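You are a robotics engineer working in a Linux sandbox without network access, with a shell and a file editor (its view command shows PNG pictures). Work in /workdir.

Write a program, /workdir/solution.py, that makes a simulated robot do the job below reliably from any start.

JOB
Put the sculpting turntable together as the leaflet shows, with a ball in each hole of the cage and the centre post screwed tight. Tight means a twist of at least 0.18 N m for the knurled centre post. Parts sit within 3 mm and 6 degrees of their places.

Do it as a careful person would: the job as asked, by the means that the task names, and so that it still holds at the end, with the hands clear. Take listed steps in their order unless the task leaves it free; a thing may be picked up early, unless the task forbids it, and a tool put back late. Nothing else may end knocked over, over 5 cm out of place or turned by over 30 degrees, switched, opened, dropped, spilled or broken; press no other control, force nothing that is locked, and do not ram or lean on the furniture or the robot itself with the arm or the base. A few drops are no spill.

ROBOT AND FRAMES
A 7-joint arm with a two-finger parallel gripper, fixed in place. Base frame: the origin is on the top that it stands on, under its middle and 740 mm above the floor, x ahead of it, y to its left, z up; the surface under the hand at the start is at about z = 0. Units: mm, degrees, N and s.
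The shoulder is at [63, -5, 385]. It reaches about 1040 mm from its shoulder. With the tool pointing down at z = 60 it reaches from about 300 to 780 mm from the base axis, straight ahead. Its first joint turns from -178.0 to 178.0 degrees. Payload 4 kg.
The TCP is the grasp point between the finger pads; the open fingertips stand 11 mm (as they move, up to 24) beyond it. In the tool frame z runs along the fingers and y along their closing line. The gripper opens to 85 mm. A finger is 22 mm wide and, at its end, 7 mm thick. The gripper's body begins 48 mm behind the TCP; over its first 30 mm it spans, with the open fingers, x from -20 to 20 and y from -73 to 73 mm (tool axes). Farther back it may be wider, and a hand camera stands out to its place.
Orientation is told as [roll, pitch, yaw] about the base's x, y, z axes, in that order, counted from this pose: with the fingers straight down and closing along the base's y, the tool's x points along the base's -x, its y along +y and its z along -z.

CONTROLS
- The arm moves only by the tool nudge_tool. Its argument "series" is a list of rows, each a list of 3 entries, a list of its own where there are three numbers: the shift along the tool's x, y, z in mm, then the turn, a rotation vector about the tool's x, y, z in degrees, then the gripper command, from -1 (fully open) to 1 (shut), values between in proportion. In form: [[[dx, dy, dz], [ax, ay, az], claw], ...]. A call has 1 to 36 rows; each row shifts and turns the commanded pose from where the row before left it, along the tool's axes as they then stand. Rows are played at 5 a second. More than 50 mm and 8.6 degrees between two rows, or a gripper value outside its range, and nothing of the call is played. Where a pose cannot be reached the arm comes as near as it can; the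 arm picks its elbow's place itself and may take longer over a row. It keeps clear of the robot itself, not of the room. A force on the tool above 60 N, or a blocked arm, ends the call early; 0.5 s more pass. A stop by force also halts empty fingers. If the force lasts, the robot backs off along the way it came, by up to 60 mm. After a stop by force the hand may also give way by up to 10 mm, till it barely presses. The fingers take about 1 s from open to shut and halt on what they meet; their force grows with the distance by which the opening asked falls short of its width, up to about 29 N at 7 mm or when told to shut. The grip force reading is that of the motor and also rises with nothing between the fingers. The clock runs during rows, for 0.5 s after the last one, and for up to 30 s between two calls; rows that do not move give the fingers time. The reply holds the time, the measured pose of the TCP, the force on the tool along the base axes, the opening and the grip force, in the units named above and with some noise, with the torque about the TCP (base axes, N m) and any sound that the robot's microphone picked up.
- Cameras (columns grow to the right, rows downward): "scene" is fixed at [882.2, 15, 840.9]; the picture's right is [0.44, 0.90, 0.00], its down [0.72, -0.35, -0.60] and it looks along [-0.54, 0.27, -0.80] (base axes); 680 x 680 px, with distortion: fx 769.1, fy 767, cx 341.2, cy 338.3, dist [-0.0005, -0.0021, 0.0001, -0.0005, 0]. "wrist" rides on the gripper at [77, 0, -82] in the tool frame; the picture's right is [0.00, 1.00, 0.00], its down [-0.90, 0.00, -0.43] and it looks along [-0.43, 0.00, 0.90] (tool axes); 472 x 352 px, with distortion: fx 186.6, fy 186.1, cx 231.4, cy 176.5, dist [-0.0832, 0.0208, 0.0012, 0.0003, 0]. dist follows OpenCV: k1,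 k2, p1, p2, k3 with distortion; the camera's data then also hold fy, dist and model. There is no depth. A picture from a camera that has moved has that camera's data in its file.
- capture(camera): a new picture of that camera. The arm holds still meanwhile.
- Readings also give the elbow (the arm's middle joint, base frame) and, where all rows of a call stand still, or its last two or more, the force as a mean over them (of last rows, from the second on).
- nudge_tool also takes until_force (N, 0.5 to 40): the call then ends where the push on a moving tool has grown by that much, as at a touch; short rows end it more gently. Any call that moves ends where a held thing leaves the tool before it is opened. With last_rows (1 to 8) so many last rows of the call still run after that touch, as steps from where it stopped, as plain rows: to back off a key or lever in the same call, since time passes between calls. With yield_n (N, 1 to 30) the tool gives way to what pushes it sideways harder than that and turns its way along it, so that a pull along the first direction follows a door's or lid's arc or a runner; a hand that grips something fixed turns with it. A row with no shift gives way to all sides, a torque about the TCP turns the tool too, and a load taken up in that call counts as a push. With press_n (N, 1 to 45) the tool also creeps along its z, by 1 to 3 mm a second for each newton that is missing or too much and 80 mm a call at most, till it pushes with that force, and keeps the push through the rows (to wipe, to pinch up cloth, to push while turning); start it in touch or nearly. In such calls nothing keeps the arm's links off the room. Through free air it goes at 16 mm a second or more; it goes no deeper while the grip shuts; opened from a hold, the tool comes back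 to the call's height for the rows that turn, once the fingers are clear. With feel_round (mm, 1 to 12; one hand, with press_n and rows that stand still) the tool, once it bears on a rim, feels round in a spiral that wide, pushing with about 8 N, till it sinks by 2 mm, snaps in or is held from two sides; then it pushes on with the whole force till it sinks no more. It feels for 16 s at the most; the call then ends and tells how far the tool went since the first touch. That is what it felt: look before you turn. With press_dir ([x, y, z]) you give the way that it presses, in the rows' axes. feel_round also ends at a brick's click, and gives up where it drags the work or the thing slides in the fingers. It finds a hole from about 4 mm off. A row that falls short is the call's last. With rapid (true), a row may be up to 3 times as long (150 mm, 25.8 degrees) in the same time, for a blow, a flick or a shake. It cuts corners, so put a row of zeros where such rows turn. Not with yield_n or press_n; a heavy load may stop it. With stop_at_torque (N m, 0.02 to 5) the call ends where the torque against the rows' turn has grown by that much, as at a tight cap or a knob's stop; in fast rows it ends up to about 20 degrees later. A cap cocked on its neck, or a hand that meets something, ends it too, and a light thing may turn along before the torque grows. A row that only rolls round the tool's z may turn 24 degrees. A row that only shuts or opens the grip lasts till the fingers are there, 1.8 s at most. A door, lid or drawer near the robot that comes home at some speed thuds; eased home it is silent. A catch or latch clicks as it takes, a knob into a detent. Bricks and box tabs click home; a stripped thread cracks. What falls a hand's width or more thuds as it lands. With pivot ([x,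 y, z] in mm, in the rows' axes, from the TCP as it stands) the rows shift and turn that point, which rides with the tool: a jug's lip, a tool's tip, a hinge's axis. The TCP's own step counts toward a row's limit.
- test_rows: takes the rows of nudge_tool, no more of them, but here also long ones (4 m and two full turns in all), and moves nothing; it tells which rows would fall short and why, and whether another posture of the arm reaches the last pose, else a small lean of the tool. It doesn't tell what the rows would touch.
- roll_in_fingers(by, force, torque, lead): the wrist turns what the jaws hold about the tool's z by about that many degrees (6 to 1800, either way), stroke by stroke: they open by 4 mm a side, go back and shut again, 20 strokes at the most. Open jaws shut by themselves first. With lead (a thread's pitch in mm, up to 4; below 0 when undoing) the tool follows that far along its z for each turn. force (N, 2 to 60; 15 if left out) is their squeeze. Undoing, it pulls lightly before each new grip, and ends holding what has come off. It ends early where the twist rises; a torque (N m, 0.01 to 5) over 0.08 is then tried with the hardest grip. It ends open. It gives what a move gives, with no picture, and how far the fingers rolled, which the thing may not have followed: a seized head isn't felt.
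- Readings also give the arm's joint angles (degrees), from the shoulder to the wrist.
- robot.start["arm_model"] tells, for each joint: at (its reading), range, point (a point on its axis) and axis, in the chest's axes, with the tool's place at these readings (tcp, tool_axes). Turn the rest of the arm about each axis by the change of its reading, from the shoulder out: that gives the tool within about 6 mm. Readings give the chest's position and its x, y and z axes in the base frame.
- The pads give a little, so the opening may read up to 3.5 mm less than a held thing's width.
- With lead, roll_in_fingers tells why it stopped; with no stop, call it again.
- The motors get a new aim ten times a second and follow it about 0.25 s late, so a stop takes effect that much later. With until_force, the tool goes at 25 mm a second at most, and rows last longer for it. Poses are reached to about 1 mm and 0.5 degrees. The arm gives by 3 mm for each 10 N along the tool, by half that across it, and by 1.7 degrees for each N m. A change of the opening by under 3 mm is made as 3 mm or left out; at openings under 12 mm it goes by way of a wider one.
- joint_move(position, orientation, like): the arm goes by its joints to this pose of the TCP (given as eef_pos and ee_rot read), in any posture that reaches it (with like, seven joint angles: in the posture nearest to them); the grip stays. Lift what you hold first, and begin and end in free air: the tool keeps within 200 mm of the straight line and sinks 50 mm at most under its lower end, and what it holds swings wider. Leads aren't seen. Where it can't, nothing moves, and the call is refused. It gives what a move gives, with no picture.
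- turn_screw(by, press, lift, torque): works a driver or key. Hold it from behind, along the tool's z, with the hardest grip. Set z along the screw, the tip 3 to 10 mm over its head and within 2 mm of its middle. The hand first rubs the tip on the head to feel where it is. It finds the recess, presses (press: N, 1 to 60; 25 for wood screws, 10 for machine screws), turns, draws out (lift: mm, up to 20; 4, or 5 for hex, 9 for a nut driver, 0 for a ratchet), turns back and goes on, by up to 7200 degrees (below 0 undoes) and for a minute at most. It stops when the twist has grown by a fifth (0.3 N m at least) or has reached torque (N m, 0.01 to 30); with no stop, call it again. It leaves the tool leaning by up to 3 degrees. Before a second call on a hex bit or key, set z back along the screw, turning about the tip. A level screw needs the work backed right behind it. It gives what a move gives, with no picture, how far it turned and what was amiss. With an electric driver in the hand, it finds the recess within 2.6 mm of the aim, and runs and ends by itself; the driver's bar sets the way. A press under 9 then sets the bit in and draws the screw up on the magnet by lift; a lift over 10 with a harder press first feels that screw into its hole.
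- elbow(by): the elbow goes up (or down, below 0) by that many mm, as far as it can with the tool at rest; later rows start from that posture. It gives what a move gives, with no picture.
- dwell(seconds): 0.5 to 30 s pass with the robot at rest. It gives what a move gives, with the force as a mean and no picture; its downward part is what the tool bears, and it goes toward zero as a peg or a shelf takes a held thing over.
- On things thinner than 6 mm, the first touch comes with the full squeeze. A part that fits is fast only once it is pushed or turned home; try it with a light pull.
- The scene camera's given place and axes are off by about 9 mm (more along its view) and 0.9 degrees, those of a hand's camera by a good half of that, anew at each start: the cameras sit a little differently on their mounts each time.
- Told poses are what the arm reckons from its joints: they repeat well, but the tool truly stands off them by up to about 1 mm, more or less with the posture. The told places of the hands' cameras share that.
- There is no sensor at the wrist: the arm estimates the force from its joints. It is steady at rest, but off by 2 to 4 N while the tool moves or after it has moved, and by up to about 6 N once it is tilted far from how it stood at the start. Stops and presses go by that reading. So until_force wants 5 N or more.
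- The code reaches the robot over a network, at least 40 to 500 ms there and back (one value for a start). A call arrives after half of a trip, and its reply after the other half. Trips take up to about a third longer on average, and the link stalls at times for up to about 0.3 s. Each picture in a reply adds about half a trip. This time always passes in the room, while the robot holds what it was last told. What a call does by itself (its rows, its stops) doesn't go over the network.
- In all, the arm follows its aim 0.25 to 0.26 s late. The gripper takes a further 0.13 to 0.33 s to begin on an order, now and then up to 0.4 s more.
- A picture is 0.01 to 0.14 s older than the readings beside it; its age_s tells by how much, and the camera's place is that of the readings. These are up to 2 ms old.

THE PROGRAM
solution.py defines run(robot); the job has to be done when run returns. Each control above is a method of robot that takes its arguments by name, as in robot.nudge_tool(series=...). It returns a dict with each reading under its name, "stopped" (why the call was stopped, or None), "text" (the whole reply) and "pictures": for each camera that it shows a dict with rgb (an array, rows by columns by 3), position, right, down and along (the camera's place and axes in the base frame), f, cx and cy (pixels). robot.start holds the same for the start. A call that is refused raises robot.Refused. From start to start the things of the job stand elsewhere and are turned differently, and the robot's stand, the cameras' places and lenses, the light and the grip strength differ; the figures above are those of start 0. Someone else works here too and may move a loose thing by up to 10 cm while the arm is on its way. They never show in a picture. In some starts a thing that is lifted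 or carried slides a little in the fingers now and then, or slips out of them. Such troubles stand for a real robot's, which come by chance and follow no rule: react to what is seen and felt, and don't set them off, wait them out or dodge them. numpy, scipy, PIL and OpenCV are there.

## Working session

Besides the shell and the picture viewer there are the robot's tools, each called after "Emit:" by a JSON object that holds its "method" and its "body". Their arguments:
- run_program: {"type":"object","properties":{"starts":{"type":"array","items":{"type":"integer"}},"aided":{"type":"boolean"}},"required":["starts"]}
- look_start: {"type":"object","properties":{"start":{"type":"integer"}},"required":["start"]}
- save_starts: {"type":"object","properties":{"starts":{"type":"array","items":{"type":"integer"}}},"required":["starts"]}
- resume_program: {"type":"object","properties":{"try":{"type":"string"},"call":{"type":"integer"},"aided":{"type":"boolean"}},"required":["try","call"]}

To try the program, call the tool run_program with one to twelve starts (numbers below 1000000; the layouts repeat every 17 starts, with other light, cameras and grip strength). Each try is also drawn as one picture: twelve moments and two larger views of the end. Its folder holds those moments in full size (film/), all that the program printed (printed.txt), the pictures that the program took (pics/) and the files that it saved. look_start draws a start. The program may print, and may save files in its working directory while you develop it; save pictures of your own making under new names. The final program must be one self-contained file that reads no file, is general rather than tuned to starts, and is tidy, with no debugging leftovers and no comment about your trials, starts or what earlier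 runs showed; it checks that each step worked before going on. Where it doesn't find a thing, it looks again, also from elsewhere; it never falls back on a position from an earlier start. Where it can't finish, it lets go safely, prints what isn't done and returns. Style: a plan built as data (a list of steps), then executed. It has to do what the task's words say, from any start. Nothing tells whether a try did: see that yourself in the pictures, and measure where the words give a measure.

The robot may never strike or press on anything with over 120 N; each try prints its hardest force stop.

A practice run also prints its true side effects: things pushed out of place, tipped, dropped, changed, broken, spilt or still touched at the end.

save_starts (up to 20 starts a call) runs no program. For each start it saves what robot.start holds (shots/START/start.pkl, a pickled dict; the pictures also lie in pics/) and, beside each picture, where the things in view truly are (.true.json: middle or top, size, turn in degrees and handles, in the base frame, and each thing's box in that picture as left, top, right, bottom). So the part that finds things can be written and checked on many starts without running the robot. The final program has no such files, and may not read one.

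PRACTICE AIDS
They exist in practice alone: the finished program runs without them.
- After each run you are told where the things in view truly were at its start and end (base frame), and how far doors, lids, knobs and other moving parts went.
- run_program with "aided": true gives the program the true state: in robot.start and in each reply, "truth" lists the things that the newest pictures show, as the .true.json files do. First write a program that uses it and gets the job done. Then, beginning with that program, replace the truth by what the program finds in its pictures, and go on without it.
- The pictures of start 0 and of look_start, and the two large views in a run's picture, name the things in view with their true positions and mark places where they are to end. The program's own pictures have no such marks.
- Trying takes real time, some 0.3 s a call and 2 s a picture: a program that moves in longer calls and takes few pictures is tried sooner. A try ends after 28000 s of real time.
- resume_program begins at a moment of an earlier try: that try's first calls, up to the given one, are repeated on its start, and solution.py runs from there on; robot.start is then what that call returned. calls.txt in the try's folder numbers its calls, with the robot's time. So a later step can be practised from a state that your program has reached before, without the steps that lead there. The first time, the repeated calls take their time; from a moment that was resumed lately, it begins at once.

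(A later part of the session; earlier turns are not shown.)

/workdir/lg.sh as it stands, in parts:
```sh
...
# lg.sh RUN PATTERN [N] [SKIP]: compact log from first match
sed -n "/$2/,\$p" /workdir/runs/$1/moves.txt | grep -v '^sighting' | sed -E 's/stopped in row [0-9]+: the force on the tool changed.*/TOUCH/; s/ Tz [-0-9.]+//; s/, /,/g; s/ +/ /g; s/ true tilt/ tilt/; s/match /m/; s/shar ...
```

```bash
cd /workdir; for r in 017_start2 017_start6; do grep -B5 -A3 "^!! the part slipped" runs/$r/moves.txt | grep -v "^view\|^==" | sed -E 's/ Tz [-0-9.]+//; s/, /,/g; s/ +/ /g; s/ q \[[^]]*\]//; s/stopped in (row [0-9]+): the held.*/LEFT \1/; s/stopped in row.*force.*/TOUCH/' | cut -c1-130; echo; done; for s in 2 4 5 6 7 8 10 15; do echo -n "$s: "; grep -B1 -A2 "^short post" runs/017_start$s/moves.txt | grep "^  " | awk -F'[][]' '{split($2,a,","); printf "%s ",a[3]}'; grep "^hold post" runs/017_start$s/moves.txt | tail -1; done; grep -h "^lie post.*match 0.00" runs/017_start*/moves.txt | sed -E 's/ +/ /g; s/match.*ERR//' | cut -c1-100
```

```text
 377.7 [189.2,333.8,39.7] [0.2,-18.5,157.7] F [0.6,0.0,1.6] op 9.9 
hold post [-32.9 0. 23.2] 81.7
 379.5 [188.9,333.8,64.8] [0.2,-18.4,157.7] F [0.1,0.6,-1.1] op 9.9 
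 381.1 [188.9,334.2,140.3] [0.0,-18.4,157.6] F [0.4,0.9,0.5] op 9.9 
 382.5 [237.9,341.5,140.0] [-0.1,-18.5,169.0] F [-1.0,-0.8,1.4] op 0.0 LEFT row 4
!! the part slipped out of the fingers
 384.1 [238.1,341.5,139.9] [-0.2,-18.4,169.0] F [-1.0,-1.0,1.3] op 0.0 

 323.7 [85.9,342.0,28.4] [0.0,0.1,-98.9] F [-0.4,0.7,0.4] op 28.4 
 325.2 [86.0,342.0,28.4] [0.0,0.1,-98.9] F [-0.3,0.6,0.4] op 10.0 
hold post [32.8 0. 10.7] -99.5
 327.0 [86.8,342.6,53.6] [0.0,0.1,-98.9] F [-1.0,0.6,-1.7] op 10.0 
 328.2 [86.4,342.2,139.8] [0.0,0.2,-98.9] F [-0.4,0.4,-0.8] op 0.0 LEFT row 3
!! the part slipped out of the fingers
 329.8 [86.4,342.1,139.7] [0.0,0.1,-98.9] F [-0.5,0.2,-0.6] op 0.0 
--
 438.4 [609.4,188.9,50.0] [-0.2,0.2,-161.0] F [0.0,-0.1,-0.8] op 45.6 
 439.8 [609.2,188.7,49.9] [-0.2,0.2,-161.0] F [0.0,-0.4,-0.9] op 29.6 
hold post [ 1.2 0. 25.9] 0.2
 441.6 [609.6,188.5,75.1] [-0.2,0.1,-161.0] F [-0.5,-0.4,-1.6] op 29.6 
 443.1 [610.0,188.8,140.0] [0.2,-0.1,-161.0] F [-1.3,0.1,0.4] op 0.0 LEFT row 3
!! the part slipped out of the fingers
 444.6 [610.0,188.7,140.0] [0.2,-0.1,-161.0] F [-1.4,0.1,0.4] op 0.0 

2:  106.8  106.4  106.4 hold post [-0.   0.  26.1] 0.1
4:  107.7  107.1  107.1 hold post [ 0.2  0.  26.3] -0.1
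5:  108.0  107.3  107.3 hold post [-0.1  0.  27.1] -0.1
6:  108.9  108.1  108.2 hold post [-0.2  0.  27.5] 0.1
7:  108.7  107.7  107.6  107.6  106.8  106.8 hold post [-0.5  0.  26. ] 0.0
8:  107.4  106.8  106.8 hold post [-0.4  0.  26.3] 0.0
10:  111.1  106.8  106.8  106.1  105.9 hold post [ 1.2  0.  27.8] -0.4
15:  107.5  106.7  106.7 hold post [ 0.2  0.  26.4] 0.1
lie post [611.6 195. 54.9 69.5 18.9 -1.8]  [ 0.6 -0.4 0. ] true tilt 21 yaw -85.0
lie post [462.1 238.4 111.8 135.8 -0.4 -19.4]  [-0.8 1.2 -0.2] true tilt 1 yaw 23.0
lie post [556.5 235.9 54. 75.4 18.9 1.4]  [ 0.3 -0.1 -0.9] true tilt 20 yaw -81.0
lie post [416.4 290.3 113.9 144.6 0.1 -25.3]  [-0.6 0.3 -0.1] true tilt 0 yaw 40.0
lie post [607. 189.8 54.1 69.1 19.2 -0.8]  [ 0.1 0.6 -1.9] true tilt 19 yaw 138.0
lie post [461.4 237.8 113.9 135.9 0.1 -19.1]  [ 0.4 -0.2 -0.1] true tilt 0 yaw -112.0
lie post [611. 242.6 53.2 73.7 19. 0.9]  [ 0.2 0.6 -0.7] true tilt 20 yaw -130.0
lie post [466.1 288.6 113.5 140.4 -0.2 -23.5]  [ 0.2 -0.4 0.5] true tilt 0 yaw -18.0
lie post [559.7 241. 53.9 75.7 19. -3.4]  [-0.4 -0.9 -0. ] true tilt 20 yaw -80.0
lie post [416.5 290.8 112.7 144.7 -0.1 -25.5]  [-0.4 -0.2 -0.3] true tilt 0 yaw 32.0
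lie post [609. 189.9 52.8 69. 19.2 0.5]  [-0.8 1.7 -4.1] true tilt 19 yaw 137.0
lie post [608.9 189.5 54.1 69.1 18.8 0.1]  [-1.1 -0.9 -0.8] true tilt 21 yaw -42.0
lie post [462.7 239.1 112.5 136.2 0.2 -18.7]  [-1.3 2.1 0.5] true tilt 0 yaw 68.0
lie post [ 191.5 -610.9 54.1 332.2 18.9 -2.1]  [-0.5 -1.2 -1.8] true tilt 20 yaw 129.0
lie post [ 229.7 -457.1 113.8 35.6 0. -282. ]  [-0.3 -0.1 1.8] true tilt 0 yaw -122.0
lie post [559.1 192.6 53.4 71.1 19. 0.6]  [ 0.8 -0.7 -1.5] true tilt 20 yaw -85.0
lie post [415.5 238.7 113.2 139.9 -0. -21.2]  [ 0.5 -0.3 -0.8] true tilt 0 yaw 36.0
```

```bash
cd /workdir; ls; cat build.py; wc -l src/*.py
```

```text
__pycache__
build.py
collect.py
data.py
dev.py
devlib.py
fix0.npy
foot.py
geo1.py
geo2.py
geo3.py
lg.sh
lib0.py
mounts.pkl
pics
pr.sh
runs
shots
show.py
sm.sh
solution.py
src
src_017
start0
t0.py
t1.py
t2.py
t3.py
t4.py
t5.py
t6.py
t7.py
t8.py
t9.py
vis0.py
"""dev: build.py [final] -> solution.py"""
import sys,glob
src=''.join(open(f).read() for f in sorted(glob.glob('/workdir/src/*.py')))
if 'final' in sys.argv:
    src=''.join(l for l in src.splitlines(True) if not l.rstrip().endswith('#dev')); assert 'DEV' not in src
else:
    src="import sys; sys.path.insert(0,'/workdir')\nfrom dev import Dev; DEV=Dev()\n"+src
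compile(src,'solution.py','exec'); open('/workdir/solution.py','w').write(src); print(len(src.splitlines()),'lines')
  338 src/1_core.py
  491 src/2_see.py
  615 src/3_job.py
 1444 total
```

```bash
cd /workdir; cat -n src/1_core.py
```

```text
     1	"""Assembles the sculpting turntable: cage, six balls, plate, bush, centre post.
     2	
     3	Units are mm, degrees and N; places are in the robot's base frame.
     4	"""
     5	from dataclasses import dataclass, replace
     6	from typing import Callable
     7	
     8	import cv2
     9	import numpy as np
    10	from scipy.optimize import least_squares
    11	from scipy.spatial.transform import Rotation
    12	
    13	# The robot.
    14	ARM_AXIS = np.array([60.0, 0.0])
    15	SHOULDER = np.array([60.0, 0.0, 385.0])
    16	WRIST_BACK = 310.0                  # from the TCP to the wrist joint
    17	WRIST_REACH = (246.0, 722.0)        # from the shoulder to the wrist joint
    18	MAX_TWIST = 145.0                   # how far the hand is turned from the middle of its range
    19	FULL_OPEN = 85.2
    20	UP = np.array([0.0, 0.0, 1.0])
    21	ORIGIN = np.zeros(3)
    22	
    23	
    24	class Trouble(Exception):
    25	    """A step did not work out; it may be tried again."""
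    26	
    27	
    28	class Lost(Trouble):
    29	    """The part is no longer between the fingers."""
    30	
    31	
    32	# ---------------------------------------------------------------- geometry
    33	
    34	def wrap(angle):
    35	    return (angle + 180.0) % 360.0 - 180.0
    36	
    37	
    38	def unit(angle):
    39	    """The level unit vector at this heading."""
    40	    a = np.radians(angle)
    41	    return np.stack([np.cos(a), np.sin(a), np.zeros_like(a)], -1)
    42	
    43	
    44	def heading(vector):
    45	    return float(np.degrees(np.arctan2(vector[1], vector[0])))
    46	
    47	
    48	def at(point, z):
    49	    return np.array([point[0], point[1], z], float)
    50	
    51	
    52	def gap(a, b):
    53	    """The distance of two points as seen from above."""
    54	    return float(np.hypot(a[0] - b[0], a[1] - b[1]))
    55	
    56	
    57	def turn(axis, angle):
    58	    return Rotation.from_euler(axis, angle, degrees=True).as_matrix()
    59	
    60	
    61	def bearing(point):
    62	    return heading(point[:2] - ARM_AXIS)
    63	
    64	
    65	def yaw_for(point, twist):
    66	    """The yaw that the hand has over this point when it is twisted by so much."""
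    67	    return wrap(bearing(point) + twist - 180.0)
    68	
    69	
    70	def tip_reach(opening):
    71	    """How far the fingertips stand beyond the TCP."""
    72	    return -32.0 + np.sqrt(56.4 ** 2 - (opening / 2 - 6.0) ** 2)
    73	
    74	
    75	@dataclass
    76	class Pose:
    77	    """A pose of the TCP: fingers down, turned by yaw, then leaned about their closing line."""
    78	    p: np.ndarray
    79	    yaw: float
    80	    lean: float = 0.0
    81	
    82	    @property
    83	    def axes(self):
    84	        return turn("z", self.yaw) @ np.diag([-1.0, 1.0, -1.0]) @ turn("y", self.lean)
    85	
    86	    @property
    87	    def twist(self):
    88	        return wrap(180.0 + self.yaw - bearing(self.p))
    89	
    90	    @property
    91	    def reachable(self):
    92	        wrist = self.p - WRIST_BACK * self.axes[:, 2]
    93	        return (WRIST_REACH[0] <= np.linalg.norm(wrist - SHOULDER) <= WRIST_REACH[1]
    94	                and abs(self.twist) <= MAX_TWIST)
    95	
    96	    def shifted(self, by):
    97	        return replace(self, p=self.p + by)
    98	
    99	    def level(self, z):
   100	        return replace(self, p=at(self.p, z))
   101	
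   102	    def backed(self, by):
   103	        """This pose, drawn back along the fingers."""
   104	        return self.shifted(-by * self.axes[:, 2])
   105	
   106	
   107	def way(start, goal, speed, last_joint=None):
   108	    """Poses from the start to the goal, five a second, swinging round the arm's own axis."""
   109	    ends = np.array([[gap(q.p, ARM_AXIS), bearing(q.p), q.p[2], q.twist, q.lean]
   110	                     for q in (start, goal)])
   111	    if abs(wrap(goal.twist - start.twist)) < 20.0:
   112	        ends[0, 3] = goal.twist - wrap(goal.twist - start.twist)
   113	    elif last_joint is not None:
   114	        ends[0, 3] = last_joint + wrap(start.twist - last_joint)
   115	    span = ends[1] - ends[0]
   116	    length = np.linalg.norm([span[0], np.radians(span[1]) * ends[:, 0].max(), span[2]])
   117	    angle = np.hypot(span[1] + span[3], span[4])
   118	    count = int(np.ceil(max(5.0 * length / speed, angle / min(8.0, 3.0 + speed / 30), 1)))
   119	    steps = np.ones(count) if count < 4 else np.r_[0.3, 0.7, np.ones(count - 2), 0.7, 0.3]
   120	    poses = []
   121	    for share in np.cumsum(steps) / steps.sum():
   122	        radius, swing, z, twist, lean = ends[0] + share * span
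   123	        poses.append(Pose(at(ARM_AXIS, z) + radius * unit(swing), swing + twist - 180.0, lean))
   124	    return poses
   125	
   126	
   127	# ---------------------------------------------------------------- the arm
   128	
   129	class Arm:
   130	    """Moves the hand by poses and keeps its newest readings."""
   131	
   132	    def __init__(self, robot):
   133	        self.robot = robot
   134	        self.state = robot.start
   135	        self.asked = FULL_OPEN          # the opening asked of the fingers
   136	        self.load = None                # the width of what they hold
   137	        self.aim_p, self.aim_axes = self.p, self.axes
   138	
   139	    @property
   140	    def p(self):
   141	        return np.array(self.state["eef_pos"], float)
   142	
   143	    @property
   144	    def axes(self):
   145	        return turn("xyz", self.state["ee_rot"]) @ np.diag([-1.0, 1.0, -1.0])
   146	
   147	    @property
   148	    def opening(self):
   149	        return self.state["opening"]
   150	
   151	    @property
   152	    def claw(self):
   153	        return float(np.clip(1.0 - 2.0 * self.asked / FULL_OPEN, -1.0, 1.0))
   154	
   155	    @property
   156	    def pose(self):
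   157	        """The commanded pose, as near as the readings tell it."""
   158	        x, y, z = self.aim_axes.T
   159	        return Pose(self.aim_p.copy(), wrap(heading(y) - 90.0),
   160	                    float(np.degrees(np.arctan2(x[2], -z[2]))))
   161	
   162	    @property
   163	    def tangled(self):
   164	        """Whether the elbow has swung far round or the wrist has flipped over."""
   165	        _, _, swing, _, roll, bend, _ = np.abs(self.state["joint angles"])
   166	        return abs(self.pose.lean) < 25.0 and (swing > 70.0 or (roll > 100.0 and bend > 20.0))
   167	
   168	    def take_reply(self, reply, in_free_air=False):
   169	        """Notes a reply. In free air the readings only trim the commanded pose: they scatter."""
   170	        self.state = reply
   171	        share = 0.4 if in_free_air and not reply["stopped"] else 1.0
   172	        off = Rotation.from_matrix(self.aim_axes.T @ self.axes).as_rotvec()
   173	        self.aim_p = self.aim_p + share * (self.p - self.aim_p)
   174	        self.aim_axes = self.aim_axes @ Rotation.from_rotvec(share * off).as_matrix()
   175	        DEV.reply(self)  #dev
   176	        if self.load and (self.opening < 0.6 * self.load or "left the tool" in (reply["stopped"] or "")):
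   177	            self.load = None
   178	            raise Lost("the part slipped out of the fingers")
   179	        return reply["stopped"]
   180	
   181	    def wait(self, seconds):
   182	        self.take_reply(self.robot.dwell(seconds=seconds), True)
   183	
   184	    def untangle(self):
   185	        """Takes up the plain posture, with the hand staying where it is."""
   186	        plain = [bearing(self.p), 30.0, 0.0, 100.0, 0.0, 50.0, self.pose.twist]
   187	        self.take_reply(self.robot.joint_move(position=self.p.tolist(),
   188	                                              orientation=list(self.state["ee_rot"]), like=plain))
   189	
   190	    def rows(self, poses):
   191	        p, axes, rows = self.aim_p, self.aim_axes, []
   192	        for pose in poses:
   193	            spin = Rotation.from_matrix(axes.T @ pose.axes).as_rotvec(degrees=True)
   194	            rows.append([(axes.T @ (pose.p - p)).tolist(), spin.tolist(), self.claw])
   195	            p, axes = pose.p, pose.axes
   196	        return rows
   197	
   198	    def play(self, poses, **options):
   199	        """Runs through the poses; returns why the arm stopped early, or None."""
   200	        for first in range(0, len(poses), 36):
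   201	            batch = poses[first:first + 36]
   202	            reply = self.robot.nudge_tool(series=self.rows(batch), **options)
   203	            self.aim_p, self.aim_axes = batch[-1].p, batch[-1].axes
   204	            if self.take_reply(reply, np.linalg.norm(batch[-1].p - reply["eef_pos"]) < 3.0):
   205	                return reply["stopped"]
   206	        return None
   207	
   208	    def move(self, goal, speed=220.0):
   209	        """Goes to a pose through free air."""
   210	        stopped = None
   211	        for _ in range(4):
   212	            askew = Rotation.from_matrix(self.axes.T @ goal.axes).magnitude()
   213	            if np.linalg.norm(self.p - goal.p) < 2.5 and askew < 0.03:
   214	                return
   215	            if stopped and "force" in stopped:
   216	                break
   217	            stopped = self.play(way(self.pose, goal, speed, self.state["joint angles"][6]))
   218	        raise Trouble(f"the hand did not get to {goal.p.round()}: {stopped}")
   219	
   220	    def settle(self, goal, within=0.5):
   221	        """Trims the hand's place over a target."""
   222	        self.move(goal, 60.0)
   223	        for _ in range(4):
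   224	            if gap(self.p, goal.p) <= within:
   225	                return
   226	            self.play([goal])
   227	
   228	    def feel(self, goal, speed=15.0, force=7.0):
   229	        """Goes toward a pose till something is touched; returns how much of the way is left."""
   230	        left = np.inf
   231	        while True:
   232	            stopped = self.play(way(self.pose, goal, speed), until_force=force)
   233	            before, left = left, float(np.linalg.norm(goal.p - self.p))
   234	            if not stopped or left < 3.5 or before - left < 1.5:
   235	                return left
   236	
   237	    def fingers(self, opening, shift=ORIGIN):
   238	        """Opens or shuts the fingers, shifting the hand a little meanwhile."""
   239	        if abs(opening - self.asked) < 1.0:
   240	            return
   241	        self.load, self.asked = None, opening
   242	        self.play([self.pose.shifted(shift)] * (6 if shift.any() else 1))
   243	        if opening > 0 and abs(self.opening - opening) > 4.0:
   244	            self.wait(1.0)
   245	
   246	    def grip(self, width):
   247	        """Shuts the fingers on something of this width."""
   248	        slack = min(4.5, 0.3 * width)
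   249	        self.fingers(0.0)
   250	        if abs(self.opening - width) > slack:
   251	            self.wait(0.5)
   252	        if abs(self.opening - width) > slack:
   253	            raise Trouble(f"the fingers closed on {self.opening} mm, not on {width} mm")
   254	        self.load = width
   255	
   256	    def roll(self, angle, torque, lead):
   257	        """Screws on what stands between the open fingers; returns why it stopped early, or None."""
   258	        stopped = self.take_reply(self.robot.roll_in_fingers(by=angle, force=20, torque=torque, lead=lead))
   259	        DEV.note("rolled", self.state["fingers rolled"], self.state["strokes"], stopped)  #dev
   260	        self.asked = self.opening
   261	        return stopped
   262	
   263	    def wring(self, width, aim):
   264	        """Grips a knob and turns it clockwise in small steps; returns the most twist that it took."""
   265	        start, most = self.pose, 0.0
   266	        self.wait(1.0)
   267	        idle = self.state["torque"][2]
   268	        self.grip(width)
   269	        for angle in np.arange(3.0, 100.0, 3.0):
   270	            self.play([replace(start, yaw=start.yaw - angle)] * 5)
   271	            most = max(most, self.state["torque"][2] - idle)
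   272	            DEV.note("wring", angle, round(self.state["torque"][2] - idle, 2), self.state["finger_force"])  #dev
   273	            if most >= aim:
   274	                break
   275	        return most
   276	
   277	
   278	# ---------------------------------------------------------------- pictures
   279	
   280	class View:
   281	    """A picture and its camera. mount corrects the camera's told place: a shift and a turn."""
   282	
   283	    def __init__(self, picture, mount=np.zeros(6), hand=None):
   284	        self.lens = picture
   285	        self.image = cv2.GaussianBlur(picture["rgb"].astype(np.float32), (0, 0), 0.7)
   286	        u, _, vt = np.linalg.svd(np.array([picture[k] for k in ("right", "down", "along")]).T)
   287	        self.told = np.array(picture["position"], float), u @ vt
   288	        self.hand = hand  #dev
   289	        self.remount(mount)
   290	        self.clear = np.zeros(self.image.shape[:2], np.uint8)
   291	        self.clear[3:-3, 3:-3] = 1
   292	        if hand:
   293	            self.hide_hand(*hand)
   294	
   295	    def remount(self, mount):
   296	        origin, axes = self.told
   297	        self.origin = origin + axes @ mount[:3]
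   298	        self.axes = axes @ Rotation.from_rotvec(mount[3:], degrees=True).as_matrix()
   299	
   300	    def project(self, points):
   301	        lens = self.lens
   302	        local = (np.asarray(points, float) - self.origin) @ self.axes
   303	        depth = np.maximum(local[..., 2], 0.4 * np.hypot(local[..., 0], local[..., 1]) + 1e-6)
   304	        x, y = local[..., 0] / depth, local[..., 1] / depth
   305	        k1, k2, p1, p2, k3 = lens.get("dist", np.zeros(5))
   306	        r2 = x * x + y * y
   307	        bulge = 1 + r2 * (k1 + r2 * (k2 + r2 * k3))
   308	        u = x * bulge + 2 * p1 * x * y + p2 * (r2 + 2 * x * x)
   309	        v = y * bulge + p1 * (r2 + 2 * y * y) + 2 * p2 * x * y
   310	        return np.stack([lens["f"] * u + lens["cx"],
   311	                         lens.get("fy", lens["f"]) * v + lens["cy"]], -1) - 0.5
   312	
   313	    def hide(self, points, margin=2):
   314	        """Leaves out the part of the picture that a convex body with these corners covers."""
   315	        hull = cv2.convexHull(np.round(self.project(points)).astype(np.int32))
   316	        cv2.fillConvexPoly(self.clear, hull, 0)
   317	        cv2.polylines(self.clear, [hull], True, 0, 2 * margin)
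   318	
   319	    def hide_hand(self, p, axes, opening):
   320	        half, tip = opening / 2, tip_reach(opening)
   321	        pad = [(11, half, tip), (11, half + 8, tip), (11, half, tip - 38), (11, half + 16, tip - 38)]
   322	        link = [(14, half - 2, tip - 38), (14, half + 32, tip - 34), (20, 0, -58), (20, 72, -70)]
   323	        for outline in (pad, link):
   324	            for side in (-1, 1):
   325	                corners = [(front * x, side * y, z) for x, y, z in outline for front in (-1, 1)]
   326	                self.hide(p + np.array(corners) @ axes.T)
   327	        self.clear[290:] = 0
   328	
   329	    def colours(self, pixels):
   330	        pixels = pixels.astype(np.float32)
   331	        return cv2.remap(self.image, pixels[..., 0], pixels[..., 1], cv2.INTER_CUBIC,
   332	                         borderMode=cv2.BORDER_REPLICATE)
   333	
   334	    def shows(self, pixels):
   335	        column, row = np.round(pixels).astype(int).reshape(-1, 2).T
   336	        rows, columns = self.clear.shape
   337	        seen = self.clear[np.clip(row, 0, rows - 1), np.clip(column, 0, columns - 1)]
   338	        return seen.reshape(pixels.shape[:-1]) > 0
```

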